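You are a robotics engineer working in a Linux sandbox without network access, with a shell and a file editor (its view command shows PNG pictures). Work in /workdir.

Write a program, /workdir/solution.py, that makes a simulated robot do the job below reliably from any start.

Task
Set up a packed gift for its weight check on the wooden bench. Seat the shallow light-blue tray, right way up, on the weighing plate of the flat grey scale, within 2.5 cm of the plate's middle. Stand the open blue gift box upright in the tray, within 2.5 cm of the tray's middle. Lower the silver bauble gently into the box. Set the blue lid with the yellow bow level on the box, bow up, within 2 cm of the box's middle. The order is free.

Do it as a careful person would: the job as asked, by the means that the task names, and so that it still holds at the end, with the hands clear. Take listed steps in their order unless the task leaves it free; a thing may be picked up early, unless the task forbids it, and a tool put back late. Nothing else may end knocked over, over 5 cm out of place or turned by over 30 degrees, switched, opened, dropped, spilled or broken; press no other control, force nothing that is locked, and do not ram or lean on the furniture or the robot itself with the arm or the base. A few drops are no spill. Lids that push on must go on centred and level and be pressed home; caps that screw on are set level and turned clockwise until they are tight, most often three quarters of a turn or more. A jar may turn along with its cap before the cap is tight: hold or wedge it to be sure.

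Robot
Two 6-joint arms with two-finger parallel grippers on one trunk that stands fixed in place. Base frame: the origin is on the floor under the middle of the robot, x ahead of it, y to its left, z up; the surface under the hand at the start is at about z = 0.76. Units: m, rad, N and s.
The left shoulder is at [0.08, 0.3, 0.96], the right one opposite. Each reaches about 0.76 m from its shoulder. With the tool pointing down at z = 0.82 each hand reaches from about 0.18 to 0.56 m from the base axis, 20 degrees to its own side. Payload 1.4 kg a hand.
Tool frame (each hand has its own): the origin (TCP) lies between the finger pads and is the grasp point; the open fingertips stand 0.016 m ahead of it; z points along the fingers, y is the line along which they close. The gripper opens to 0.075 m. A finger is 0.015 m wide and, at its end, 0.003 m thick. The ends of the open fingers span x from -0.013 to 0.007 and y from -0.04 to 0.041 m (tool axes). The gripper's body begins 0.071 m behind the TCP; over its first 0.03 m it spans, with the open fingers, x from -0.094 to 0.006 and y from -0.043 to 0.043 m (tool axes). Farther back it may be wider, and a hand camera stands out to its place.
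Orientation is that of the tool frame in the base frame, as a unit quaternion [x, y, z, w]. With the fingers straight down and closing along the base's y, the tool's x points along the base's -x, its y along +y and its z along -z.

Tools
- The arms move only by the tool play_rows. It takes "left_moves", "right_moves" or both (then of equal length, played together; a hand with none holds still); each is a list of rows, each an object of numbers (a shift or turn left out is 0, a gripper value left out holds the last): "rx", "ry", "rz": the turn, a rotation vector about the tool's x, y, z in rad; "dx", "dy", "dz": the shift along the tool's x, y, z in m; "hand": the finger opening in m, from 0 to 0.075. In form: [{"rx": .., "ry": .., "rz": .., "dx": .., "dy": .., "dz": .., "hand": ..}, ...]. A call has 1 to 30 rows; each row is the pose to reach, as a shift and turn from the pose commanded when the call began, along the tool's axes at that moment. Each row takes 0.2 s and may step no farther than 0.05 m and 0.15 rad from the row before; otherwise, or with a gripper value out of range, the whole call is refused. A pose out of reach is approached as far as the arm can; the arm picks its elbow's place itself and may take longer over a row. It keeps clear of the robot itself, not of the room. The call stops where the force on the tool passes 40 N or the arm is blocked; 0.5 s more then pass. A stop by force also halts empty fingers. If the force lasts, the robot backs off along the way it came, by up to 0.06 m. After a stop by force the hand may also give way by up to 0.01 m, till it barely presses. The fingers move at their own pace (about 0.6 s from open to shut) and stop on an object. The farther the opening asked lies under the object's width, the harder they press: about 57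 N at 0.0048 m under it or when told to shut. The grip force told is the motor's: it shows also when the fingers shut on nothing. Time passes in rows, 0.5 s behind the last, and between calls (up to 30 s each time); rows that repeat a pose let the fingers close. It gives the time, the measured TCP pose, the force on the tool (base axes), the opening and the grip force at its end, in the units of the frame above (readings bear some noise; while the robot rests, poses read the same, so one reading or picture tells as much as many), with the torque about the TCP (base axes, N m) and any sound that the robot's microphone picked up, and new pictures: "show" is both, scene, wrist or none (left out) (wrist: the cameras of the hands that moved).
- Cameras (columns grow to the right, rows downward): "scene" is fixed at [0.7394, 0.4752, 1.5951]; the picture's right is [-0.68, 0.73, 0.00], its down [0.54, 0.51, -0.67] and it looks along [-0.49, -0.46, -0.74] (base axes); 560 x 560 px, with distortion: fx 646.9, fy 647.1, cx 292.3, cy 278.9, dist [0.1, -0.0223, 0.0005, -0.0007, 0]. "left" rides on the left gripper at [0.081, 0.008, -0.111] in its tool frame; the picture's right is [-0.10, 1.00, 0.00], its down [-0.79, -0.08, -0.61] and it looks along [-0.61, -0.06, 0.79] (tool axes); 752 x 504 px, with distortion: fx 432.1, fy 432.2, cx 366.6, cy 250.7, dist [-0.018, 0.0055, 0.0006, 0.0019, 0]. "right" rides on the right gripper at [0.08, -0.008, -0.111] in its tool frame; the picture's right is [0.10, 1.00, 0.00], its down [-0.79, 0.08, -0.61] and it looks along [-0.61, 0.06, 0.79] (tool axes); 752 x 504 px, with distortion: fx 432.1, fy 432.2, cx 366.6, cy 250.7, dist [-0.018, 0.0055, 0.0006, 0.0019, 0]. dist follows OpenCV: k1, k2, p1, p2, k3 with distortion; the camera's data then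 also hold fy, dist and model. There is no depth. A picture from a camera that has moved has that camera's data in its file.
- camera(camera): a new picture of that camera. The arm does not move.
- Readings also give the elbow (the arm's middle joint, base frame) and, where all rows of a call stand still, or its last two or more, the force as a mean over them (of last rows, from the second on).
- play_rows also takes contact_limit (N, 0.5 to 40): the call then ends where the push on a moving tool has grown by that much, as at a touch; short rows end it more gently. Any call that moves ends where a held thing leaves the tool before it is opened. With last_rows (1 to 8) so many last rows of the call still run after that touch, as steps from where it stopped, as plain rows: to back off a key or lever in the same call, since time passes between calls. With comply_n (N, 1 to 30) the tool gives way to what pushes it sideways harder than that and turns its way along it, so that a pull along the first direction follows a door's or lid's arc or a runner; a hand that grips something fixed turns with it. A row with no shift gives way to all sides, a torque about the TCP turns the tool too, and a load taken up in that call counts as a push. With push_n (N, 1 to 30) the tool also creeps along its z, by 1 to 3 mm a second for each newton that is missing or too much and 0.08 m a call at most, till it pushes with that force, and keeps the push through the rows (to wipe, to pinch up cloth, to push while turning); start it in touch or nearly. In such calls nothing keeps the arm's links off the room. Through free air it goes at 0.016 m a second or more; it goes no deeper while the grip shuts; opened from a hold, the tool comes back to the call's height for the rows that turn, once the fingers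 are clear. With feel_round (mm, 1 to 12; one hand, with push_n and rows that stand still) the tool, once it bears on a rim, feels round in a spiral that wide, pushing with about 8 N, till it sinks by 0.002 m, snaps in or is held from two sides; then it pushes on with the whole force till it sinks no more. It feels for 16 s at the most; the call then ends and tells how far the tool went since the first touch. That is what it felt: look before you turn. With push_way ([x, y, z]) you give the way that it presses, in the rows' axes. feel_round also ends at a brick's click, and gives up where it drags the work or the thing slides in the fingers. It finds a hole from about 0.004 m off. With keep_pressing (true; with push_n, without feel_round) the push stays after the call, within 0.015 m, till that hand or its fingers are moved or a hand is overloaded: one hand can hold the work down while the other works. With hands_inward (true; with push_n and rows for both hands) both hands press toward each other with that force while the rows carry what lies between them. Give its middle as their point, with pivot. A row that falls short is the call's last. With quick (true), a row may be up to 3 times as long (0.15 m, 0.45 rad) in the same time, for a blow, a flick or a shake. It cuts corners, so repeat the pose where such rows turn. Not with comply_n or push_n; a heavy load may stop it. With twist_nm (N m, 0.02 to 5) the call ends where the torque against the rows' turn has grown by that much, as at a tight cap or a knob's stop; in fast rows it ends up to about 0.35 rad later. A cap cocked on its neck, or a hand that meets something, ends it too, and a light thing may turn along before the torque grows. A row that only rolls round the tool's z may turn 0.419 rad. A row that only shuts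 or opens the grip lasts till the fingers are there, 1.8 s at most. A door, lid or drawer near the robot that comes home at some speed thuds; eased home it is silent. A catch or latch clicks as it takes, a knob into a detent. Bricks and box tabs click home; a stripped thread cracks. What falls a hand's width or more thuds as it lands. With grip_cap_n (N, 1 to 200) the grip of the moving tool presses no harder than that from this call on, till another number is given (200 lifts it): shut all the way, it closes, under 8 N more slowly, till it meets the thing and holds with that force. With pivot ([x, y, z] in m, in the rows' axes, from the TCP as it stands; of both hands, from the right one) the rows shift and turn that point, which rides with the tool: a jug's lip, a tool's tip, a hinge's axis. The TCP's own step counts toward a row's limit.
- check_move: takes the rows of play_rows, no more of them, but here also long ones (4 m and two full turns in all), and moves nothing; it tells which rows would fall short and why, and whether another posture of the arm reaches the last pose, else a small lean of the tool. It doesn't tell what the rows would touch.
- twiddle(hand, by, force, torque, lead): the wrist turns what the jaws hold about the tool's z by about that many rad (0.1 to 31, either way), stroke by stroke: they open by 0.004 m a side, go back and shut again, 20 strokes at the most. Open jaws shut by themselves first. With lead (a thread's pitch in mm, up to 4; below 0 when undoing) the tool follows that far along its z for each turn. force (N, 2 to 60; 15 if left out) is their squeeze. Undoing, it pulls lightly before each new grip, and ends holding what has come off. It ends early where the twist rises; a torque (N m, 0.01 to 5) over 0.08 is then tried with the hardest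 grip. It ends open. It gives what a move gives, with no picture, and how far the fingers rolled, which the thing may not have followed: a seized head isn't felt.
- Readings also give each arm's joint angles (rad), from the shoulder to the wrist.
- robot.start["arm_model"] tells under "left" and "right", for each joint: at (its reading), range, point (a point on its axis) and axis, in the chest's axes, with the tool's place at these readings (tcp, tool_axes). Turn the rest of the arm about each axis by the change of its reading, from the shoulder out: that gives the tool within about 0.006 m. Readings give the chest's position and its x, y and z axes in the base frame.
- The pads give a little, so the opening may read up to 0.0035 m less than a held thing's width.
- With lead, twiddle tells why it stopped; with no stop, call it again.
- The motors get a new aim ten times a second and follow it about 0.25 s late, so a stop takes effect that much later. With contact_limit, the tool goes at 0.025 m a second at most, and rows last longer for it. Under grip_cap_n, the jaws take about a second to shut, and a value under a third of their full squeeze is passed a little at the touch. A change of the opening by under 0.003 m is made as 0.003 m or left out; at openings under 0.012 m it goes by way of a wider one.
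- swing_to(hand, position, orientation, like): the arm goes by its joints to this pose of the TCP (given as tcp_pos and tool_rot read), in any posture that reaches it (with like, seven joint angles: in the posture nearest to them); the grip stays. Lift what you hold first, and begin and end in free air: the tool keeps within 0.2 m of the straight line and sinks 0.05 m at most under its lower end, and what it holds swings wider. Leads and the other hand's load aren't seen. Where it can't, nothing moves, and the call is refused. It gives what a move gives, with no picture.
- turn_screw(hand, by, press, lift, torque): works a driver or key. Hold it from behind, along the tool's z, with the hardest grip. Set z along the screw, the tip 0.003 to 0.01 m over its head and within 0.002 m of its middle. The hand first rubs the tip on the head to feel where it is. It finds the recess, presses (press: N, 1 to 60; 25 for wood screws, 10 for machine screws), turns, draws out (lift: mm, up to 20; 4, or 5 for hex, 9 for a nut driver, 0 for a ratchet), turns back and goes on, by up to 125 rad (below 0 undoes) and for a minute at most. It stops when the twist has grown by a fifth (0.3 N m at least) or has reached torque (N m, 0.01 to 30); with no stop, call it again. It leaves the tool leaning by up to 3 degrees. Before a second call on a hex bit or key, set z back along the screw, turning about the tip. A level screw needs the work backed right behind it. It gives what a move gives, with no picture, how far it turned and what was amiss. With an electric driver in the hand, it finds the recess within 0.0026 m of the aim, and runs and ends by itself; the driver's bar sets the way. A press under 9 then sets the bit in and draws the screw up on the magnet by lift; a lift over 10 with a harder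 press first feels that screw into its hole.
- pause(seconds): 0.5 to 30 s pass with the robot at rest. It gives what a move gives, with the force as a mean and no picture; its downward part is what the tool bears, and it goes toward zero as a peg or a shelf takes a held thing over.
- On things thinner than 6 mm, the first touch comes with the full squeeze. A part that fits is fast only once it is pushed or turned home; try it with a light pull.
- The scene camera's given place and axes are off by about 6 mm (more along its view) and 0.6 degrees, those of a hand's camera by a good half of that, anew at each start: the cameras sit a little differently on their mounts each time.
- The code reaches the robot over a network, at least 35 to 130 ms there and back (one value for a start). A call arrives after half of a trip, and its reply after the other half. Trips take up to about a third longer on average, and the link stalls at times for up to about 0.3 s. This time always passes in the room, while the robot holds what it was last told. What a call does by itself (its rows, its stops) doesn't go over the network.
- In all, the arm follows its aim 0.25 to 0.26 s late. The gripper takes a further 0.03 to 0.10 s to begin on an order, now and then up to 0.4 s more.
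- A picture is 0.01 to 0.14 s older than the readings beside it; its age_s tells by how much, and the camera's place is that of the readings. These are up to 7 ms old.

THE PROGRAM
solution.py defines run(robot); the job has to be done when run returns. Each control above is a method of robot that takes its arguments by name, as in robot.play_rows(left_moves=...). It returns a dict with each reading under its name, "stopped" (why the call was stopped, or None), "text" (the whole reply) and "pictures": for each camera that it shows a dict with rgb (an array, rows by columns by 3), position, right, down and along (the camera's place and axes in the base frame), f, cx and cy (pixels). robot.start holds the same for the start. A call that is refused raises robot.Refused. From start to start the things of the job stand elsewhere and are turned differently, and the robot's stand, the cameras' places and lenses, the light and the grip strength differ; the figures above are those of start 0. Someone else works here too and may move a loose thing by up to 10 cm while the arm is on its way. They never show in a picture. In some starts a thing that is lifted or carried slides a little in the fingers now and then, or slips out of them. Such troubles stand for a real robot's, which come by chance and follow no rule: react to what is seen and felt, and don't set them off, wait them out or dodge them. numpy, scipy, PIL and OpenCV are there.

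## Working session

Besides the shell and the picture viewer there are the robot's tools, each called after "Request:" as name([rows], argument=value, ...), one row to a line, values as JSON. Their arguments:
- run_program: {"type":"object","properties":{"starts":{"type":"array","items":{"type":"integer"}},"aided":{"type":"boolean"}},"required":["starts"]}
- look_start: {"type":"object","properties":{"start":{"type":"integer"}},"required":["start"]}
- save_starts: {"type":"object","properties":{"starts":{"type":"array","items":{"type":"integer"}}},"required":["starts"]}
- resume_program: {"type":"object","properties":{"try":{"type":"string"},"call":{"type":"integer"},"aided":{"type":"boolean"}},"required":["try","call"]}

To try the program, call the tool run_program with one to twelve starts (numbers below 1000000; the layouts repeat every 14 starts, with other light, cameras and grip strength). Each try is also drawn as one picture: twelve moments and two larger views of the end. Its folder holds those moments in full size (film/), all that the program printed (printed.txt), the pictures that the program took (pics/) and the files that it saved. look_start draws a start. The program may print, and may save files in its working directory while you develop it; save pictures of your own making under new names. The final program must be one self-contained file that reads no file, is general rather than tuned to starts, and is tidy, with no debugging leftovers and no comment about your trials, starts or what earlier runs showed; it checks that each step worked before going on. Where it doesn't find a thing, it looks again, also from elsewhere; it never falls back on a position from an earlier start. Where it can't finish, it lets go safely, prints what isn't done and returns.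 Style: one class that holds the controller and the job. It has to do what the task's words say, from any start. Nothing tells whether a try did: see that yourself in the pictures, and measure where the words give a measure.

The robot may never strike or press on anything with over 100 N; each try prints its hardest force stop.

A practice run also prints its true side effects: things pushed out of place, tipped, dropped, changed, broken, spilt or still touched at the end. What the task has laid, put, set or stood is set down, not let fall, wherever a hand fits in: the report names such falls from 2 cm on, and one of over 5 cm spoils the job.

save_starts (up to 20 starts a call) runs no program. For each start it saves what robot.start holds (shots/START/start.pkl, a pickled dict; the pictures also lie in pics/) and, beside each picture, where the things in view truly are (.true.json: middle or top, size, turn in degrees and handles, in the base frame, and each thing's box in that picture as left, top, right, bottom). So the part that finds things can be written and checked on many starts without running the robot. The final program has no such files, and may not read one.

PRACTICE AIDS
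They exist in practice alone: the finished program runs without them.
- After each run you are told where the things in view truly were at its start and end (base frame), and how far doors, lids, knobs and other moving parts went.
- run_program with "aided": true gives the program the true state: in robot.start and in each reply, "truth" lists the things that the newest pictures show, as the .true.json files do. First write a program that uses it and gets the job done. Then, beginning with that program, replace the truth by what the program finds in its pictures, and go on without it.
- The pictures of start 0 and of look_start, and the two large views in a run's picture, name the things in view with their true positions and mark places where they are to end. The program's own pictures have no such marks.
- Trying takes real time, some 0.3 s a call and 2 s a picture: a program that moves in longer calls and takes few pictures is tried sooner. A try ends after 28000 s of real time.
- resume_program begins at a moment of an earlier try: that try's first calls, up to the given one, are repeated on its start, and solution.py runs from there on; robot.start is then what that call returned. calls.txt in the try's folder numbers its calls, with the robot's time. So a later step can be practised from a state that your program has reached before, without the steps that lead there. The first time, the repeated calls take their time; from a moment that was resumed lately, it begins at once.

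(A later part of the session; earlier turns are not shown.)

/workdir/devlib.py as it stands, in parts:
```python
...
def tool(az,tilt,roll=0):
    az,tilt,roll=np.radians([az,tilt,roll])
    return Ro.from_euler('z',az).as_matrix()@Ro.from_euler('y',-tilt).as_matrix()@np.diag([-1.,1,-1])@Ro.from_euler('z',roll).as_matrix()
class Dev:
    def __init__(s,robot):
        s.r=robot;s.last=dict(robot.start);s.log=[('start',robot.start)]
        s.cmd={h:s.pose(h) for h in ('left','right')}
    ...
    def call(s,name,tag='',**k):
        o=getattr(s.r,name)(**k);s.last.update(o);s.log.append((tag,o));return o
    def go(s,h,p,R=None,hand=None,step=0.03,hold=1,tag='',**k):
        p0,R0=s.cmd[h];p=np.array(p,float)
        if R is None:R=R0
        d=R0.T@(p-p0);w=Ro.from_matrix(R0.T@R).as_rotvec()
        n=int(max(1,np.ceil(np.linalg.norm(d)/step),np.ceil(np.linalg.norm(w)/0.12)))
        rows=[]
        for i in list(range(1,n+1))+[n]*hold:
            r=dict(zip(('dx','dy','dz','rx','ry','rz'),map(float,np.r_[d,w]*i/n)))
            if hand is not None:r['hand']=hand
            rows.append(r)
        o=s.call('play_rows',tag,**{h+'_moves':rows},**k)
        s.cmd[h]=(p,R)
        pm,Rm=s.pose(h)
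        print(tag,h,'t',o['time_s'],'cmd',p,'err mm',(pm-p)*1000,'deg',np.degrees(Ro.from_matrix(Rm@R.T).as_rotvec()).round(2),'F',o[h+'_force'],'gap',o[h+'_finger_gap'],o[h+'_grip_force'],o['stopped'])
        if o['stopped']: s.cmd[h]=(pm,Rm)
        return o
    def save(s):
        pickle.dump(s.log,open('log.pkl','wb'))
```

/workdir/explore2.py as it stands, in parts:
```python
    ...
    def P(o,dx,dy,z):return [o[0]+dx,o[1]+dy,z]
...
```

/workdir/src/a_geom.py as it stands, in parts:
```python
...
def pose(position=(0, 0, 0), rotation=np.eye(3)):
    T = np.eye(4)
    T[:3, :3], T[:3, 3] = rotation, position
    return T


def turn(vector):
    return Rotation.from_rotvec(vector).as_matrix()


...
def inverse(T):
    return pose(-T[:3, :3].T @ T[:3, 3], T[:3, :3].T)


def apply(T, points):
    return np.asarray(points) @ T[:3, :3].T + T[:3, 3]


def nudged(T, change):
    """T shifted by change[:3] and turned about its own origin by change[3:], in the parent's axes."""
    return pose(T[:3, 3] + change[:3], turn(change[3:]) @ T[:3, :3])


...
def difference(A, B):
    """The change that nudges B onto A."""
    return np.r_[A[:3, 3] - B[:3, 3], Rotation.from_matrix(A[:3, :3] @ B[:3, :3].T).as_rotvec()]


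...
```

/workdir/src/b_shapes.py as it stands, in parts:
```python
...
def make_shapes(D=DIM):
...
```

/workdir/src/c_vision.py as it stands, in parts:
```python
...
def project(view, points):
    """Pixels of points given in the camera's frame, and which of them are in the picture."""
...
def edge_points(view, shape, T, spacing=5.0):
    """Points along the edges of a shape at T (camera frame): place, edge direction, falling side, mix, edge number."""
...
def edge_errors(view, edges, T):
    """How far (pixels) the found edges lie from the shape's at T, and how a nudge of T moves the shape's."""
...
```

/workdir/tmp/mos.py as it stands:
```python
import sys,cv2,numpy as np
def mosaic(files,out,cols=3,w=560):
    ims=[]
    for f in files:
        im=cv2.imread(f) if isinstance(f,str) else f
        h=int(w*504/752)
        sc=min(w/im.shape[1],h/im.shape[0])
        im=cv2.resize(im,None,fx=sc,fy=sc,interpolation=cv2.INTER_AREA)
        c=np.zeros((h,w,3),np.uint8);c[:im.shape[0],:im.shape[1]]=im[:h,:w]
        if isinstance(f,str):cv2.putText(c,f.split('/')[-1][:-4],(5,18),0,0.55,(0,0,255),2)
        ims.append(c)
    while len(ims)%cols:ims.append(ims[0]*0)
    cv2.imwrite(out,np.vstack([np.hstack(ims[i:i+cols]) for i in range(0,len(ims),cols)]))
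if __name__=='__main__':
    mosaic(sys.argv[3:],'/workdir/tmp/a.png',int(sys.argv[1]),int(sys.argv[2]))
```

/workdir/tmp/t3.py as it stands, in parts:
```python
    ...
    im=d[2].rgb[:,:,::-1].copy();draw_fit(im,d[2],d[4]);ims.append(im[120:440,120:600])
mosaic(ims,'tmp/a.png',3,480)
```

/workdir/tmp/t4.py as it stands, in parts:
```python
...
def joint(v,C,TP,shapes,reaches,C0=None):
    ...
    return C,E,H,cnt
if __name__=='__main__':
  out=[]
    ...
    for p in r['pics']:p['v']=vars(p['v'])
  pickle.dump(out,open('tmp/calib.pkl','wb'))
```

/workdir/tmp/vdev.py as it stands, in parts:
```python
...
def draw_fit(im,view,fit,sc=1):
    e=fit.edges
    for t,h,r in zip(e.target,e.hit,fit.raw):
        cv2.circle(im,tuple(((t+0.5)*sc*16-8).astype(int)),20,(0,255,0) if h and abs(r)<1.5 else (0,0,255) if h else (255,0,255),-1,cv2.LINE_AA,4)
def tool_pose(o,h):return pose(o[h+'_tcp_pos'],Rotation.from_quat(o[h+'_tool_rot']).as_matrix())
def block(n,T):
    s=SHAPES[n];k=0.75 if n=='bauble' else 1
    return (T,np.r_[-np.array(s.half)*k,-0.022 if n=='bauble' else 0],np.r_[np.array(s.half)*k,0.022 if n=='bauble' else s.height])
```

```bash
cd /workdir; cat > tmp/t5.py <<'E'
src=open('/workdir/tmp/t4.py').read().split("if __name__")[0];exec(src)
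from scipy.spatial import cKDTree
runs=pickle.load(open('tmp/calib.pkl','rb'))
for r in runs:
    r['pics']=[p for p in r['pics'] if p['cnt']>90];r['TP0']=dict(r['TP'])
    for p in r['pics']:p['v']=SimpleNamespace(**p['v'])
OWN=dict(tray=['tray_x','tray_y','tray_h'],box=['box','box_h','box_in','rib'],lid=['lid','lid_h','lid_r','lrib'],scale=['sx','sy','sr','s_lo','s_bev','dx0','dx1','dy0','dy1'])
keys=sum(OWN.values(),[]);D=dict(DIM);N4=list(OWN)
def dist(v,shape,T,e):
    pl,_,_,mix,_=edge_points(v,shape,T,2.0);u=project(v,apply(T,pl))[0];u0=project(v,apply(T,e.places))[0]
    j=cKDTree(np.c_[pl,mix]).query(np.c_[e.places,e.mix])[1]
    return np.sum((u[j]-u0)*e.normal,1)
for it in range(7):
    sh=make_shapes(D);pert={k:make_shapes({**D,k:D[k]+2e-4}) for k in keys}
    n=len(keys)+len(runs)*12;H=np.zeros((n,n));g=np.zeros(n);st={}
    for i,k in enumerate(keys):H[i,i]+=1/0.004**2
    for ri,r in enumerate(runs):
        for ni,nm in enumerate(N4):
            d=difference(r['TP0'][nm],r['TP'][nm])[[0,1,5]];s=np.array([3e-4,3e-4,0.005]) if nm!='scale' else np.array([1e-4,1e-4,1e-3]);j=len(keys)+ri*12+ni*3+np.arange(3)
            H[j,j]+=1/s**2;g[j]+=d/s**2
        for p in r['pics']:
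            v=p['v'];C,E,Hc,cnt=joint(v,p['C'],r['TP'],sh,(6,4) if it<4 else (4,3));p['C']=C;p['H']=Hc
            A=[];B=[];W=[];Er=[]
            for nm,e in E.items():
                T=inverse(C)@r['TP'][nm];err,sl=edge_errors(v,e,T);R=C[:3,:3].T;d=r['TP'][nm][:3,3]-C[:3,3];K=np.array([[0,-d[2],d[1]],[d[2],0,-d[0]],[-d[1],d[0],0]])
                B.append(sl@np.block([[-R,R@K],[np.zeros((3,3)),-R]]));a=np.zeros((len(err),n))
                a[:,len(keys)+ri*12+N4.index(nm)*3+np.arange(3)]=(sl@np.kron(np.eye(2),R))[:,[0,1,5]]
                d0=dist(v,sh[nm],T,e)
                for k in OWN[nm]:a[:,keys.index(k)]=np.clip((dist(v,pert[k][nm],T,e)-d0)/2e-4,-6000,6000)
                A.append(a);W.append(e.hit/(0.25+0.04*np.bincount(e.number,e.hit)[e.number])/(1+(err/(2.5 if it<4 else 1.2))**2)**2);Er.append(err)
                for m in np.unique(e.mix):st.setdefault((nm,int(m)),[]).append(np.where(e.hit,err,np.nan)[e.mix==m])
            A,B,W,Er=map(np.concatenate,(A,B,W,Er));Hb=np.linalg.inv(B.T@(W[:,None]*B)+np.eye(6));X=A.T@(W[:,None]*B)
            H+=A.T@(W[:,None]*A)-X@Hb@X.T;g+=A.T@(W*Er)-X@Hb@(B.T@(W*Er))
    x=np.linalg.solve(H,g)
    for i,k in enumerate(keys):D[k]+=x[i]
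    D['s_bev']=max(D['s_bev'],2e-4);D['s_lo']=min(D['s_lo'],0.018-D['s_bev']-3e-4)
    for ri,r in enumerate(runs):
        for ni,nm in enumerate(N4):
            a=x[len(keys)+ri*12+ni*3:][:3];r['TP'][nm]=nudged(r['TP'][nm],np.array([a[0],a[1],0,0,0,a[2]]))
    if it>4:
        print({k:round(float(D[k])*1000,2) for k in keys})
        print({k:(round(float(np.mean(np.isfinite(np.concatenate(v)))),2),np.nanpercentile(np.concatenate(v),[10,50,90]).round(2).tolist()) for k,v in st.items()})
ims=[]
for p in [runs[1]['pics'][i] for i in (2,5,7,15,16,19)]:
    r=runs[1];C,E,Hc,cnt=joint(p['v'],p['C'],r['TP'],sh,(3,));im=p['v'].rgb[:,:,::-1].copy()
    for nm,e in E.items():draw_fit(im,p['v'],SimpleNamespace(edges=e,raw=2*edge_errors(p['v'],e,inverse(C)@r['TP'][nm])[0]))
    ims.append(im)
mosaic(ims,'tmp/a.png',3,600)
for r in runs:
    for p in r['pics']:p['v']=None
pickle.dump(runs,open('tmp/calib2.pkl','wb'))
E
time python3 tmp/t5.py
```

```text
{'tray_x': 85.04, 'tray_y': 69.87, 'tray_h': 11.84, 'box': 64.99, 'box_h': 97.21, 'box_in': 64.63, 'rib': 9.14, 'lid': 69.63, 'lid_h': 29.63, 'lid_r': 3.43, 'lrib': 9.15, 'sx': 85.02, 'sy': 110.21, 'sr': 18.84, 's_lo': 16.14, 's_bev': 1.56, 'dx0': -30.03, 'dx1': 30.26, 'dy0': -97.48, 'dy1': -73.09}
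{('box', 0): (0.88, [-0.43, 0.01, 0.4]), ('lid', 0): (0.92, [-0.24, 0.04, 0.31]), ('scale', 1): (0.89, [-0.52, -0.02, 0.39]), ('scale', 2): (0.93, [-0.42, 0.0, 0.5]), ('tray', 1): (0.97, [-0.23, 0.0, 0.21])}
{'tray_x': 85.03, 'tray_y': 69.88, 'tray_h': 11.82, 'box': 65.0, 'box_h': 97.21, 'box_in': 64.64, 'rib': 9.14, 'lid': 69.64, 'lid_h': 29.59, 'lid_r': 3.39, 'lrib': 9.16, 'sx': 85.04, 'sy': 110.25, 'sr': 18.84, 's_lo': 16.12, 's_bev': 1.58, 'dx0': -30.03, 'dx1': 30.26, 'dy0': -97.48, 'dy1': -73.09}
{('box', 0): (0.88, [-0.45, 0.0, 0.38]), ('lid', 0): (0.92, [-0.23, 0.03, 0.29]), ('scale', 1): (0.89, [-0.54, -0.03, 0.37]), ('scale', 2): (0.93, [-0.42, 0.0, 0.5]), ('tray', 1): (0.97, [-0.23, 0.0, 0.2])}
real	0m14.579s
user	0m26.364s
sys	0m0.332s
```

View /workdir/tmp/a.png

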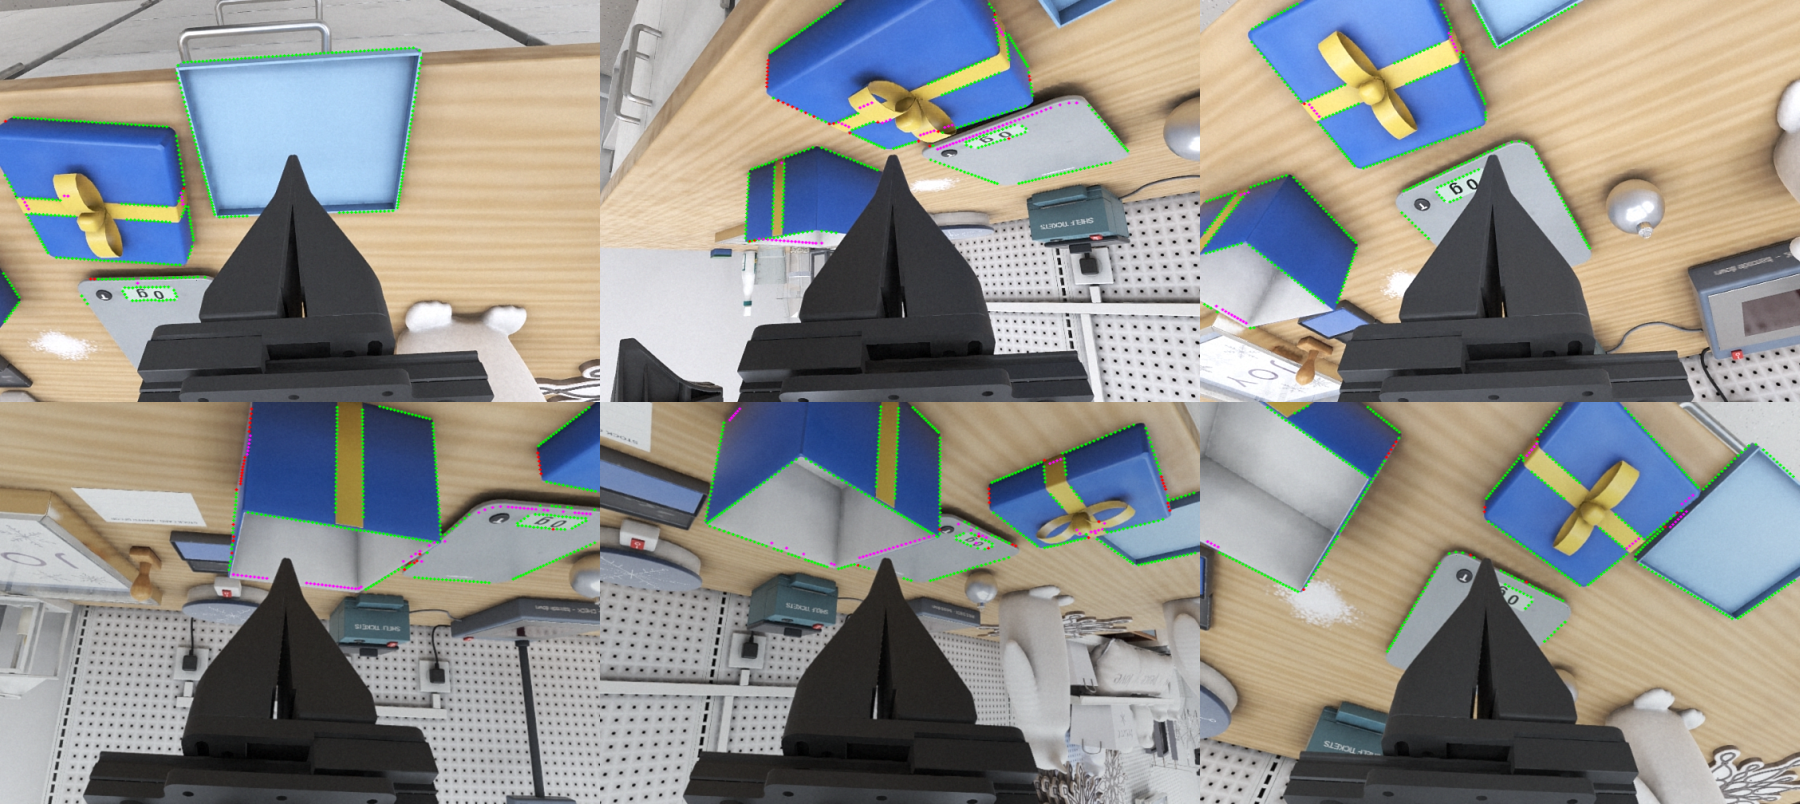

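```bash
cd /workdir; cat > tmp/t6.py <<'E'
exec(open('/workdir/tmp/vdev.py').read())
runs=pickle.load(open('tmp/calib2.pkl','rb'))
IDX=[0,1,3,4,5,6]
def chain(m,q):
    T=np.eye(4);P=[];A=[]
    for i in IDX:
        p=np.array(m['point'][i])+[0,0,0.96];a=np.array(m['axis'][i]);a=a/np.linalg.norm(a)
        P.append(apply(T,p));A.append(T[:3,:3]@a);r=turn(a*(q[i]-m['at'][i]));T=T@pose(p-r@p,r)
    return T@pose(np.array(m['tcp'])+[0,0,0.96],np.array(m['tool_axes']).T),np.array(P),np.array(A)
for r in runs:
  for h in ('left','right'):
    ps=[p for p in r['pics'] if p['h']==h and p['cnt']>150];rows=[];Y=[];Ws=[]
    for p in ps:
        Tt=p['C']@r['M'][h];d=difference(Tt,p['tool']);Tf,P,A=chain(r['model'][h],p['q'])
        J=np.c_[np.cross(A,p['tool'][:3,3]-P),A].T
        cm=[(P[1]+P[2])/2,(P[2]+P[3])/2,P[4],(P[5]*2+Tf[:3,3])/3];ms=[1.3,1.0,0.5,0.8]
        tau=np.array([sum(m*9.8*np.cross(c-P[j],-UP)@A[j] for c,m,k in zip(cm,ms,(1,2,3,5)) if k>=j) for j in range(6)])
        R=p['tool'][:3,:3]
        rows.append((J,tau,np.kron(np.eye(2),R),p['q'][IDX]));Y.append(d)
        if '-v' in sys.argv:print(h,(d[:3]*1000).round(1),np.degrees(d[3:]).round(2),'joint',np.degrees(np.linalg.solve(J,d)).round(2),'fk',difference(Tf,p['tool'])[:3]*1000)
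    Y=np.array(Y);W=np.array([1e3]*3+[400]*3)
    print(h,len(ps),'raw',(Y[:,:3]*1000).mean(0),Y[:,:3].std(0)*1000)
    for name,f,pr in [('offs',lambda J,t,R,q:np.c_[J,R],[0.05]*6+[0.001]*3+[0.005]*3),
                      ('tool only',lambda J,t,R,q:R,[0.01]*3+[0.1]*3),
                      ('offs+tool+base',lambda J,t,R,q:np.c_[J,R,np.eye(6)],[0.03]*6+[0.01]*3+[0.05]*3+[0.005]*3+[0.02]*3),
                      ('offs+sag',lambda J,t,R,q:np.c_[J,R,(J*t)[:,1:4]],[0.05]*6+[0.001]*3+[0.005]*3+[0.01]*3),
                      ('offs+sag+gain',lambda J,t,R,q:np.c_[J,R,(J*t)[:,1:4],J*(q-np.array(r['model'][h]['at'])[IDX])],[0.05]*6+[0.001]*3+[0.005]*3+[0.01]*3+[0.02]*6)]:
        A=np.array([f(*x) for x in rows]);pr=np.array(pr)
        x=np.linalg.lstsq(np.r_[(A*W[:,None]).reshape(-1,len(pr)),np.diag(1/pr)],np.r_[(Y*W).ravel(),0*pr],rcond=None)[0]
        e=Y-A@x;print('   ',name,'res mm',e[:,:3].std(0)*1000,'deg',np.degrees(e[:,3:].std(0)),(x*1000).round(0) if name in('offs+sag',) else '')
E
python3 tmp/t6.py; python3 tmp/t6.py -v | grep joint | sed -n 14,26p
```

```text
left 6 raw [-1.77 -5.01  1.72] [2.49 2.73 3.29]
    offs res mm [1.79 2.6  2.11] deg [0.3  0.42 0.15] 
    tool only res mm [1.68 2.85 3.25] deg [0.34 0.43 0.1 ] 
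    offs+tool+base res mm [0.75 0.93 1.81] deg [0.12 0.43 0.12] 
    offs+sag res mm [1.08 2.49 2.41] deg [0.25 0.28 0.16] [  4. -27.   5. -56. -17.  34.   3.   1.  -1.   2. -17.  -1.  -1.   8.  11.]
    offs+sag+gain res mm [1.11 1.72 2.15] deg [0.21 0.19 0.2 ] 
right 5 raw [ 1.72 -8.02 -5.33] [1.45 5.47 5.17]
    offs res mm [0.95 4.55 3.37] deg [0.1  0.29 0.2 ] 
    tool only res mm [3.02 5.04 3.34] deg [0.26 0.21 0.19] 
    offs+tool+base res mm [0.34 0.36 0.45] deg [0.1  0.1  0.08] 
    offs+sag res mm [0.7  4.69 1.02] deg [0.19 0.09 0.2 ] [-17.  71. -45.  43. -14. -18.  -1.  -2.  -3.  -7.   7.   2.  -4.   5.  -2.]
    offs+sag+gain res mm [0.95 3.15 0.9 ] deg [0.11 0.1  0.39] 
left 12 raw [-0.56  0.82 -0.14] [0.84 1.35 1.05]
    offs res mm [0.68 0.93 0.78] deg [0.27 0.18 0.41] 
    tool only res mm [0.97 1.34 0.88] deg [0.36 0.18 0.41] 
    offs+tool+base res mm [0.49 0.74 0.64] deg [0.21 0.15 0.29] 
    offs+sag res mm [0.6  0.87 0.88] deg [0.25 0.08 0.41] [ -8.  -6. -17.   5.  -8.  19.  -1.  -0.   0.  -0.   0.   0.   0.   4.   6.]
    offs+sag+gain res mm [0.61 0.86 0.84] deg [0.25 0.08 0.37] 
right 10 raw [ 0.06 -2.75 -2.21] [0.83 2.   1.8 ]
    offs res mm [0.66 1.46 1.07] deg [0.31 0.18 0.19] 
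    tool only res mm [1.53 1.98 1.42] deg [0.49 0.23 0.2 ] 
    offs+tool+base res mm [0.55 0.68 0.42] deg [0.09 0.15 0.14] 
    offs+sag res mm [0.54 1.43 0.62] deg [0.31 0.07 0.19] [ -6.  11. -50.  20.   3.   4.  -1.   0.   0.  -1.  -1.  -0.   0.   8.   2.]
    offs+sag+gain res mm [0.45 1.25 0.49] deg [0.3  0.08 0.21] 
left 9 raw [ 3.46  8.95 -0.53] [4.   4.37 4.63]
    offs res mm [1.52 3.84 5.57] deg [0.94 1.07 0.19] 
    tool only res mm [4.23 4.83 4.61] deg [1.35 1.59 0.43] 
    offs+tool+base res mm [1.9  2.33 5.46] deg [0.67 1.   0.4 ] 
    offs+sag res mm [2.14 3.79 6.67] deg [0.49 0.49 0.16] [ -9.  31.  44.  65.  60.  78.  -4.  -2.   3.  15.  25.   1.  -0. -21.  66.]
    offs+sag+gain res mm [2.33 2.27 6.31] deg [0.46 0.37 0.25] 
right 10 raw [-1.94  2.64  2.71] [1.59 2.81 3.75]
    offs res mm [0.95 2.73 3.19] deg [0.22 0.15 0.11] 
    tool only res mm [0.56 2.76 3.58] deg [0.94 0.53 0.14] 
    offs+tool+base res mm [0.39 0.72 0.52] deg [0.09 0.16 0.1 ] 
    offs+sag res mm [0.99 2.83 1.25] deg [0.23 0.16 0.11] [ -1. -67. 101. -65.  -9.  35.   3.   0.   0.   1.   1.  -0.   3. -12.  18.]
    offs+sag+gain res mm [0.84 1.73 0.94] deg [0.21 0.12 0.23] 
left [-1.2 -1.   0. ] [-1.26  0.33  0.95] joint [-0.41 -0.17 -0.01  0.4  -0.78  1.18] fk [-0.6   0.02 -0.58]
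left [-0.2  2.3 -0.7] [0.13 0.47 1.76] joint [-0.46  0.1   0.04  0.3  -0.07  1.31] fk [ 0.09  0.32 -0.41]
left [-2.4  1.1 -1.1] [-0.27  0.99  0.9 ] joint [-0.12 -0.07  0.05  0.61 -0.13  1.12] fk [-0.26 -0.22  0.21]
left [ 0.   2.6 -3. ] [-0.47  0.66  0.84] joint [-0.53  0.07  0.38 -0.02 -0.57  0.76] fk [-0.11  0.16 -0.23]
left [-1.3 -0.3  0.2] [0.01 0.52 1.6 ] joint [-0.07  0.31 -0.53  0.71 -0.06  1.54] fk [-0.01  0.38  0.21]
left [-1.5  0.8 -0.4] [-0.66  0.78  1.2 ] joint [-0.28  0.06 -0.13  0.53 -0.41  1.21] fk [ 0.15 -0.56  0.67]
left [ 0.5  3.2 -0.3] [-0.27  0.89 -0.17] joint [-0.64  0.17 -0.63  1.08 -0.98 -0.28] fk [-0.7  0.3 -0.6]
left [-0.8  0.3  0.3] [-0.11  0.43  1.69] joint [-0.21  0.21 -0.39  0.53 -0.13  1.51] fk [-0.35 -0.51  0.23]
left [-0.4  1.6  0.5] [-0.1   0.44  1.92] joint [-0.4   0.18 -0.37  0.55 -0.13  1.54] fk [0.14 0.46 0.39]
left [-0.  -1.3  0.9] [-0.55  0.17  1.51] joint [-0.3   0.07 -0.24  0.24 -0.57  1.22] fk [ 0.26 -0.37  0.28]
right [ 0.3 -1.3 -0.1] [ 0.06  1.01 -0.89] joint [-0.4   1.   -0.97  0.99 -0.07  0.49] fk [ 0.08 -0.09  0.22]
right [ 0.2 -2.5 -0.5] [-0.25  1.09 -0.84] joint [-0.42  1.05 -1.29  1.38  0.04  0.41] fk [ 0.03 -0.23 -0.15]
right [-1.2 -0.9 -3.4] [ 0.18  1.34 -0.36] joint [-0.32  0.87 -0.57  1.01 -0.34  0.34] fk [-0.52  0.19 -0.15]
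```

```bash
cd /workdir; sed -i "s/        print(tag,h,'t'/        s.log[-1]=(tag,dict(o,cmd=(h,p,R)))\n        print(file=s.f,*(tag,h,'t'/; s/o\['stopped'\])\$/o['stopped']))/; s/s.r=robot;/s.f=open('dev.txt','w',buffering=1);s.r=robot;/" devlib.py; cat > explore3.py <<'E'
def run(robot):
    d=Dev(robot)
    d.go('left',[0.35,0.3,0.96],tool(0,10),tag='x')
    d.go('right',[0.4,-0.25,0.98],tool(0,20),hand=0.0,tag='x')
    p=np.array([0.6,-0.05,0.92]);R=tool(0,48)
    d.go('right',p+[0,0,0.04],R,tag='x')
    d.go('right',p,R,tag='s')
    for ax in (2,0,1):
        for s in (-1,-1,-1,1,1,1,1,1,1,1,-1,-1,-1,-1):
            p=p+np.eye(3)[ax]*0.002*s
            d.go('right',p,R,tag='s%d'%ax,hold=0)
    for i in range(3):d.call('pause','pause',seconds=2.0)
    d.save()
E
cat devlib.py explore3.py > solution.py; python3 -c "import solution"
```

```text
(no output)
```

Request:
run_program(starts=[7], aided=true)

```text
start 7: the program ran to its end; ended at 47 s after 49 calls; force stops 0; side effects: none; picture: runs/006_start7/film.png
truly, at the start (base frame, m): weighing tray middle [0.363, 0.233, 0.766], turned -90.0 degrees; parcel scale pan top [0.608, 0.03, 0.778], turned -90.0 degrees; gift box middle [0.537, -0.223, 0.808], turned -7.0 degrees; weighing tray floor top [0.363, 0.233, 0.762], turned -90.0 degrees; round bauble middle [0.696, 0.167, 0.797], turned 9.0 degrees; gift box top [0.537, -0.223, 0.764], turned -7.0 degrees; box lid middle [0.351, 0.03, 0.786], turned -21.0 degrees; stock card middle [0.575, -0.4, 0.76], turned -87.0 degrees; tall glitter penguin middle [0.632, 0.401, 0.942], turned -98.0 degrees; ink pad middle [0.7, -0.33, 0.768], turned -90.0 degrees; parcel scale tare button middle [0.504, -0.025, 0.779], slid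 to -0.0 (shut 0.0, open 0.002); parcel scale middle [0.59, 0.03, 0.769], turned -90.0 degrees
truly, at the end (base frame, m): weighing tray middle [0.363, 0.233, 0.766], turned -90.0 degrees; parcel scale pan top [0.608, 0.03, 0.778], turned -90.0 degrees; gift box middle [0.537, -0.223, 0.808], turned -7.0 degrees; weighing tray floor top [0.363, 0.233, 0.762], turned -90.0 degrees; round bauble middle [0.696, 0.167, 0.797], turned 9.0 degrees; gift box top [0.537, -0.223, 0.764], turned -7.0 degrees; box lid middle [0.351, 0.03, 0.786], turned -21.0 degrees; parcel scale middle [0.59, 0.03, 0.769], turned -90.0 degrees; tall glitter penguin middle [0.632, 0.401, 0.942], turned -98.0 degrees; ink pad middle [0.7, -0.33, 0.768], turned -90.0 degrees; print key middle [0.913, -0.06, 0.849], slid to -0.0 (shut 0.0, open 0.002); printer switch middle [0.913, 0.01, 0.85], turned to 9.0 degrees (shut 9.0, open -9.0); turntable switch middle [0.819, -0.33, 0.788], turned to 9.0 degrees (shut 9.0, open -9.0); stock card middle [0.575, -0.4, 0.76], turned -87.0 degrees; ticket printer middle [0.96, -0.03, 0.804], turned -90.0 degrees; printer lid middle [1.003, -0.03, 0.854], turned to -0.0 degrees (shut 0.0, open 100.0)
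truly, parts that move: parcel scale tare button slides from 0 (shut) to 2 (open) mm: -0 at the start, -0 to -0 on the way, -0 at the end; print key slides from 0 (shut) to 2 (open) mm: -0 at the start, -0 to -0 on the way, -0 at the end; printer switch turns from 9 (shut) to -9 (open) degrees: 9 at the start, 9 to 9 on the way, 9 at the end; turntable switch turns from 9 (shut) to -9 (open) degrees: 9 at the start, 9 to 9 on the way, 9 at the end; printer lid turns from 0 (shut) to 100 (open) degrees: -0 at the start, -0 to -0 on the way, -0 at the end
```

```bash
cd /workdir; cat > tmp/t7.py <<'E'
exec(open('/workdir/tmp/t6.py').read().split('for r in runs')[0])
np.set_printoptions(precision=1)
def ana(run,verbose):
    log=pickle.load(open(f'runs/{run}/log.pkl','rb'));m=log[0][1]['arm_model'];qp={h:np.array(log[0][1][h+'_joint angles']) for h in m};out=[]
    for tag,o in log[1:]:
        if 'cmd' not in o:
            if verbose:print(tag,o['right_tcp_pos'])
            continue
        h,p,R=o['cmd'];q=np.array(o[h+'_joint angles']);T=tool_pose(o,h);_,P,A=chain(m[h],q);J=np.c_[np.cross(A,T[:3,3]-P),A].T
        d=difference(T,pose(p,R));e=np.linalg.solve(J,d);dq=(q-qp[h])[IDX];qp[h]=q
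        if verbose:print(tag,(p*1000),'err',d[:3]*1000,'jerr',(e*1000).round(0),'dq',dq*1000,'F',o[h+'_force'])
        out.append((e,dq))
    return out
ana('006_start7',True)
E
python3 tmp/t7.py
```

```text
x [350. 300. 960.] err [ 3.5  0.1 -0.4] jerr [ -3.  12. -11.  -2.  -7.  -5.] dq [   2. -376.  185.    0.    4.    2.] F [2.4, -0.2, 0.3]
x [ 400. -250.  980.] err [ 0.3 -0.4 -1.3] jerr [-1. 10. -8.  7. -0. -3.] dq [ 157. -340.   65.  -52.   45.  144.] F [7.3, -0.4, 2.6]
x [600. -50. 960.] err [ 0.  -0.2  4.1] jerr [-2. -8.  1. -0. -5. -3.] dq [ 358.  658. -719. -379.  316.  215.] F [-11.4, -7.7, -2.4]
s [600. -50. 920.] err [1.7 0.2 7.9] jerr [ -2.  -5. -18.  13.  -5.  -4.] dq [   0.   10.  127. -138.    2.    0.] F [2.4, 1.0, 0.8]
s2 [600. -50. 918.] err [0.9 0.3 7.4] jerr [ -1.  -5. -18.  17.  -2.  -1.] dq [  0.   0.  11. -10.   0.   0.] F [5.6, 2.1, 1.9]
s2 [600. -50. 916.] err [ 0.7 -0.1  6.6] jerr [ -2.  -5. -16.  16.  -4.  -1.] dq [ 0.  0.  9. -7.  0.  0.] F [5.9, 3.8, 3.2]
s2 [600. -50. 914.] err [-0.1 -0.4  4.3] jerr [-1. -5. -8. 12. -3. -2.] dq [ 0.  0. 12. -9.  0.  0.] F [1.7, 0.3, 2.4]
s2 [600. -50. 916.] err [-0.2 -0.4  2.4] jerr [-1. -4. -1.  4. -3. -2.] dq [0. 0. 0. 0. 0. 0.] F [-4.1, -2.3, -0.1]
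s2 [600. -50. 918.] err [-0.3 -0.4  0.8] jerr [-1. -4.  4. -2. -3. -2.] dq [0. 0. 0. 0. 0. 0.] F [-2.5, -1.6, -2.2]
s2 [600. -50. 920.] err [-0.3 -0.2  0.3] jerr [-1. -3.  5. -3. -3. -2.] dq [ 0.  0. -6.  6.  0.  0.] F [-4.7, -3.1, -2.2]
s2 [600. -50. 922.] err [ 0.4 -0.6  0.7] jerr [-2. -5.  7. -8. -5. -4.] dq [ 0. -2. -6.  7.  0.  0.] F [-0.4, 0.0, -0.2]
s2 [600. -50. 924.] err [-0.4 -0.7 -0.9] jerr [-2. -3.  8. -5. -5. -4.] dq [ 0.  2. -6.  8.  0.  0.] F [-6.6, -4.2, -1.6]
s2 [600. -50. 926.] err [ 0.5 -1.3  0.1] jerr [-3. -2.  4. -3. -4. -2.] dq [-2. -2. -7.  7.  0.  0.] F [3.8, 1.8, -0.2]
s2 [600. -50. 928.] err [-0.5 -0.2 -1.5] jerr [-1. -2.  9. -7. -4. -3.] dq [ 2.  0. -5.  7.  0.  0.] F [-6.3, -4.0, -2.3]
s2 [600. -50. 926.] err [-0.4 -0.3  0.6] jerr [-1. -3.  2.  1. -5. -4.] dq [0. 0. 0. 0. 0. 0.] F [-3.6, -2.7, -1.0]
s2 [600. -50. 924.] err [-0.4 -0.2  2.5] jerr [-1. -3. -5.  8. -4. -3.] dq [ 0.  2. -2.  0.  0.  0.] F [-1.5, -1.0, 0.5]
s2 [600. -50. 922.] err [0.2 0.1 4.8] jerr [ -1.  -2. -15.  16.  -3.  -2.] dq [ 0.  0.  0. -3.  0.  0.] F [0.9, 0.3, 1.6]
s2 [600. -50. 920.] err [ 0.7 -0.1  5.8] jerr [ -1.  -2. -19.  19.  -2.  -1.] dq [ 0.  0.  6. -6.  0.  0.] F [1.9, 0.6, 1.0]
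s0 [598. -50. 920.] err [ 0.4 -0.8  0.1] jerr [ -2.   5. -13.  13.  -3.  -4.] dq [ 1.  0. 17. -8.  2.  2.] F [5.1, 2.2, 1.2]
s0 [596. -50. 920.] err [ 0.4 -1.5 -4.5] jerr [ -3.  14. -15.  15.  -5.  -5.] dq [ 0.  0. 14. -7.  0.  0.] F [5.5, 1.5, 0.2]
s0 [594. -50. 920.] err [-0.5 -1.6 -9.1] jerr [ -3.  20. -10.  13.  -5.  -3.] dq [ 2. -2. 17. -5.  2.  2.] F [6.4, 2.7, 0.0]
s0 [596. -50. 920.] err [-2.3 -1.8 -9. ] jerr [-2. 12.  3.  8. -4. -2.] dq [0. 0. 0. 0. 0. 0.] F [0.0, -1.4, -1.0]
s0 [598. -50. 920.] err [-1.8 -1.1 -4.9] jerr [-1.  3.  9. -0. -2. -2.] dq [  0.   0. -10.   0.   0.   0.] F [-5.7, -4.1, -3.2]
s0 [600. -50. 920.] err [-1.  -0.3  0.8] jerr [-0. -6.  8. -3. -2.  0.] dq [ -2.  -1. -14.   0.   0.   0.] F [-3.6, -3.1, -1.2]
s0 [602. -50. 920.] err [-0.7  0.4  5.1] jerr [  1. -14.  10.  -7.  -1.   1.] dq [ -1.   1. -14.   5.  -2.  -2.] F [-5.2, -4.1, -0.4]
s0 [604. -50. 920.] err [-0.3  0.9  5.1] jerr [  1. -11.   5.  -4.  -0.   1.] dq [  0.  11. -21.   7.   0.   0.] F [-9.4, -5.6, -1.5]
s0 [606. -50. 920.] err [-0.3  1.4  5.8] jerr [  3. -10.   0.  -0.   4.   4.] dq [ -2.   9. -16.   7.   0.   0.] F [-7.6, -4.4, -1.0]
s0 [608. -50. 920.] err [-1.3  1.7  4.6] jerr [  4. -12.   9.  -5.   4.   5.] dq [ 0.  7. -7.  1.  0.  0.] F [-6.6, -3.9, -1.5]
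s0 [606. -50. 920.] err [0.9 2.2 5.3] jerr [  3.  -2. -11.   4.   4.   4.] dq [ 0.  0. -3.  2.  0.  0.] F [2.2, 1.6, 1.7]
s0 [604. -50. 920.] err [0.5 1.8 1.4] jerr [  3.   6. -16.  11.   2.   2.] dq [2. 0. 9. 2. 0. 0.] F [4.0, 2.5, 2.0]
s0 [602. -50. 920.] err [-0.5  0.2 -4.7] jerr [  0.  13. -11.  12.  -2.   2.] dq [ 0.  0. 17. -4.  0.  0.] F [4.8, 2.4, 0.5]
s0 [600. -50. 920.] err [-0.9 -0.3 -9.9] jerr [  0.  23. -14.  15.  -0.   1.] dq [ 1.  0. 14. -3.  2.  2.] F [6.7, 4.6, 0.3]
s1 [600. -52. 920.] err [-1.3  0.4 -9.1] jerr [ 1. 20. -9. 11. -0.  2.] dq [-1. -7. 12. -7. -2. -2.] F [5.7, 4.2, -0.4]
s1 [600. -54. 920.] err [-1.1  1.3 -9.4] jerr [  3.  24. -16.  15.   4.   5.] dq [-2. -2.  4. -2.  0.  0.] F [6.1, 4.8, 0.3]
s1 [600. -56. 920.] err [-1.5  2.3 -8.2] jerr [  6.  22. -17.  17.   6.   6.] dq [-2. -5.  5. -1.  0. -2.] F [5.8, 3.8, 0.2]
s1 [600. -54. 920.] err [-1.6  0.3 -8.6] jerr [ 3. 18. -9. 12.  6.  3.] dq [0. 0. 0. 0. 0. 0.] F [3.7, 2.4, 0.6]
s1 [600. -52. 920.] err [-1.9 -0.9 -8.4] jerr [ 0. 12.  3.  5. -1.  0.] dq [2. 0. 0. 0. 0. 2.] F [1.3, 1.1, -0.8]
s1 [600. -50. 920.] err [-1.3 -0.4 -5.3] jerr [ 1.  8.  1.  3.  0. -1.] dq [ 3.  0. -7.  0.  2.  0.] F [2.0, 1.9, -1.3]
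s1 [600. -48. 920.] err [-1.4 -2.  -5.3] jerr [-3.  2. 11. -3. -4. -3.] dq [0. 0. 0. 0. 0. 0.] F [-2.1, -1.6, -1.7]
s1 [600. -46. 920.] err [-0.1 -1.9 -1.1] jerr [-4. -2.  6. -2. -5. -4.] dq [  4.   0. -12.   3.   0.   2.] F [-3.3, -2.8, -1.7]
s1 [600. -44. 920.] err [-0.1 -2.3  0.9] jerr [-4. -8. 11. -5. -6. -5.] dq [ 2.  0. -7.  4.  1.  3.] F [-4.8, -3.2, -1.5]
s1 [600. -42. 920.] err [ 0.7 -1.1  5.5] jerr [ -4. -13.   5.  -4.  -8.  -5.] dq [  5.   0. -16.   6.   2.   2.] F [-6.2, -4.7, -2.2]
s1 [600. -44. 920.] err [1.  0.5 5.6] jerr [-1. -6. -7.  4. -3. -2.] dq [-2.  1.  0.  2.  0.  0.] F [-0.1, 0.2, 1.3]
s1 [600. -46. 920.] err [1.  0.8 5.1] jerr [ -1.  -3. -11.   6.  -4.  -1.] dq [-2. -1.  2.  0.  0. -2.] F [5.7, 3.7, 2.3]
s1 [600. -48. 920.] err [0.1 1.4 2. ] jerr [  2.   2. -11.   9.  -0.   2.] dq [-1.  1.  9. -3.  0.  0.] F [1.6, 0.6, 0.7]
s1 [600. -50. 920.] err [-1.   1.9 -2.6] jerr [ 4.  9. -9.  9.  4.  3.] dq [-2.  0. 12. -5.  0.  0.] F [3.2, 3.0, 1.1]
pause [0.599, -0.0482, 0.9173]
pause [0.599, -0.0483, 0.9172]
pause [0.599, -0.0484, 0.9172]
```

```bash
cd /workdir; cat > tmp/t8.py <<'E'
exec(open('/workdir/tmp/t6.py').read().split('for r in runs')[0])
import re
np.set_printoptions(precision=0)
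sys.path.insert(0,'/workdir');from devlib import tool
np.set_printoptions(precision=0)
for run in ('005_start5','005_start10'):
    log=pickle.load(open(f'runs/{run}/log.pkl','rb'));m=log[0][1]['arm_model'];qp={h:np.array(log[0][1][h+'_joint angles']) for h in m};out={'left':[],'right':[]}
    for (tag,o),l in zip(log[1:],open(f'runs/{run}/printed.txt')):
        h=l.split()[1];v=[np.array(x.split(),float) for x in re.findall(r'\[([^\],]*)\]',l)];d=np.r_[v[1]/1000,np.radians(v[2])]
        q=np.array(o[h+'_joint angles']);T=tool_pose(o,h);_,P,A=chain(m[h],q);J=np.c_[np.cross(A,T[:3,3]-P),A].T
        out[h].append((np.linalg.solve(J,d)*1000,(q-qp[h])[IDX]));qp[h]=q
    for h,v in out.items():
        e,dq=np.array(v).transpose(1,0,2)
        print(run,h)
        for j in range(6):print('  ',j,'+',e[dq[:,j]>0.03,j],'-',e[dq[:,j]<-0.03,j])
E
python3 tmp/t8.py
```

```text
005_start5 left
   0 + [-5. -3. -5. -3. -4. -3.] - [2. 5. 3. 4. 2.]
   1 + [-13. -13.  -9. -17.] - [ 8.  6. 12.  9.]
   2 + [ -7.  -2. -10. -13.  -6.  -7. -12.  -7.] - [11.  8. 15. 16.  8.]
   3 + [  1.  -4.  -6.  -8. -10.  -3.] - [ 1. 13. 14.  7.  7. 15. -4.]
   4 + [ -6.  -0. -12.  -6.] - [2. 6. 8. 5. 5. 4.]
   5 + [-5. -1. -2. -1. -5. -6.] - [ 3.  1.  9.  3. -0.  5.]
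005_start5 right
   0 + [-1. -0. -5.] - [4. 3. 4. 4. 4.]
   1 + [ -2. -12. -10. -18.] - [12. 12.  9. 15. 11.]
   2 + [-11.  -3.  -7.  -5.] - [-2.  3.  9.  7. 22.]
   3 + [ -1.  -2.  -3.  -5. -14.] - [2. 7. 3. 7. 0.]
   4 + [-4. -7. -3. -9.] - [4. 4. 3.]
   5 + [-5. -4. -6. -4.] - [8. 7. 6. 8. 6.]
005_start10 left
   0 + [-8. -5.  0. -4. -3.] - [1. 1. 6. 3. 6.]
   1 + [-13. -16. -11. -23. -18. -11.] - [  5.  11.  14.   3. -23.  10.]
   2 + [ -4.  -8. -13.  -2.  -1.  -8.  -4.] - [14. 13. 12. 41. 25. 30.]
   3 + [ -6.  -7. -10. -34. -38. -38.] - [-4.  7. 14.  5. -1. 14. -2.]
   4 + [ 0. -1. -9. -7.] - [4. 5. 7.]
   5 + [-8.  1. -5. -5. -8.  2.] - [4. 5. 6. 3. 9.]
005_start10 right
   0 + [-3.  0. -1.] - [6. 2. 4. 4. 5. 3.]
   1 + [ -9.  -1. -18.  -7.  -8.] - [11.  7. 10. 13. 15.]
   2 + [ -6. -11.  -8. -13.] - [16.  4. 20.  1.  5.]
   3 + [ 2. -4. -5.  1. -5.] - [ 6.  9.  6. -3.]
   4 + [-8. -2. -3.] - [3. 7. 6.]
   5 + [ 1.  1. -4. -2.] - [7. 3. 3. 7.]
```

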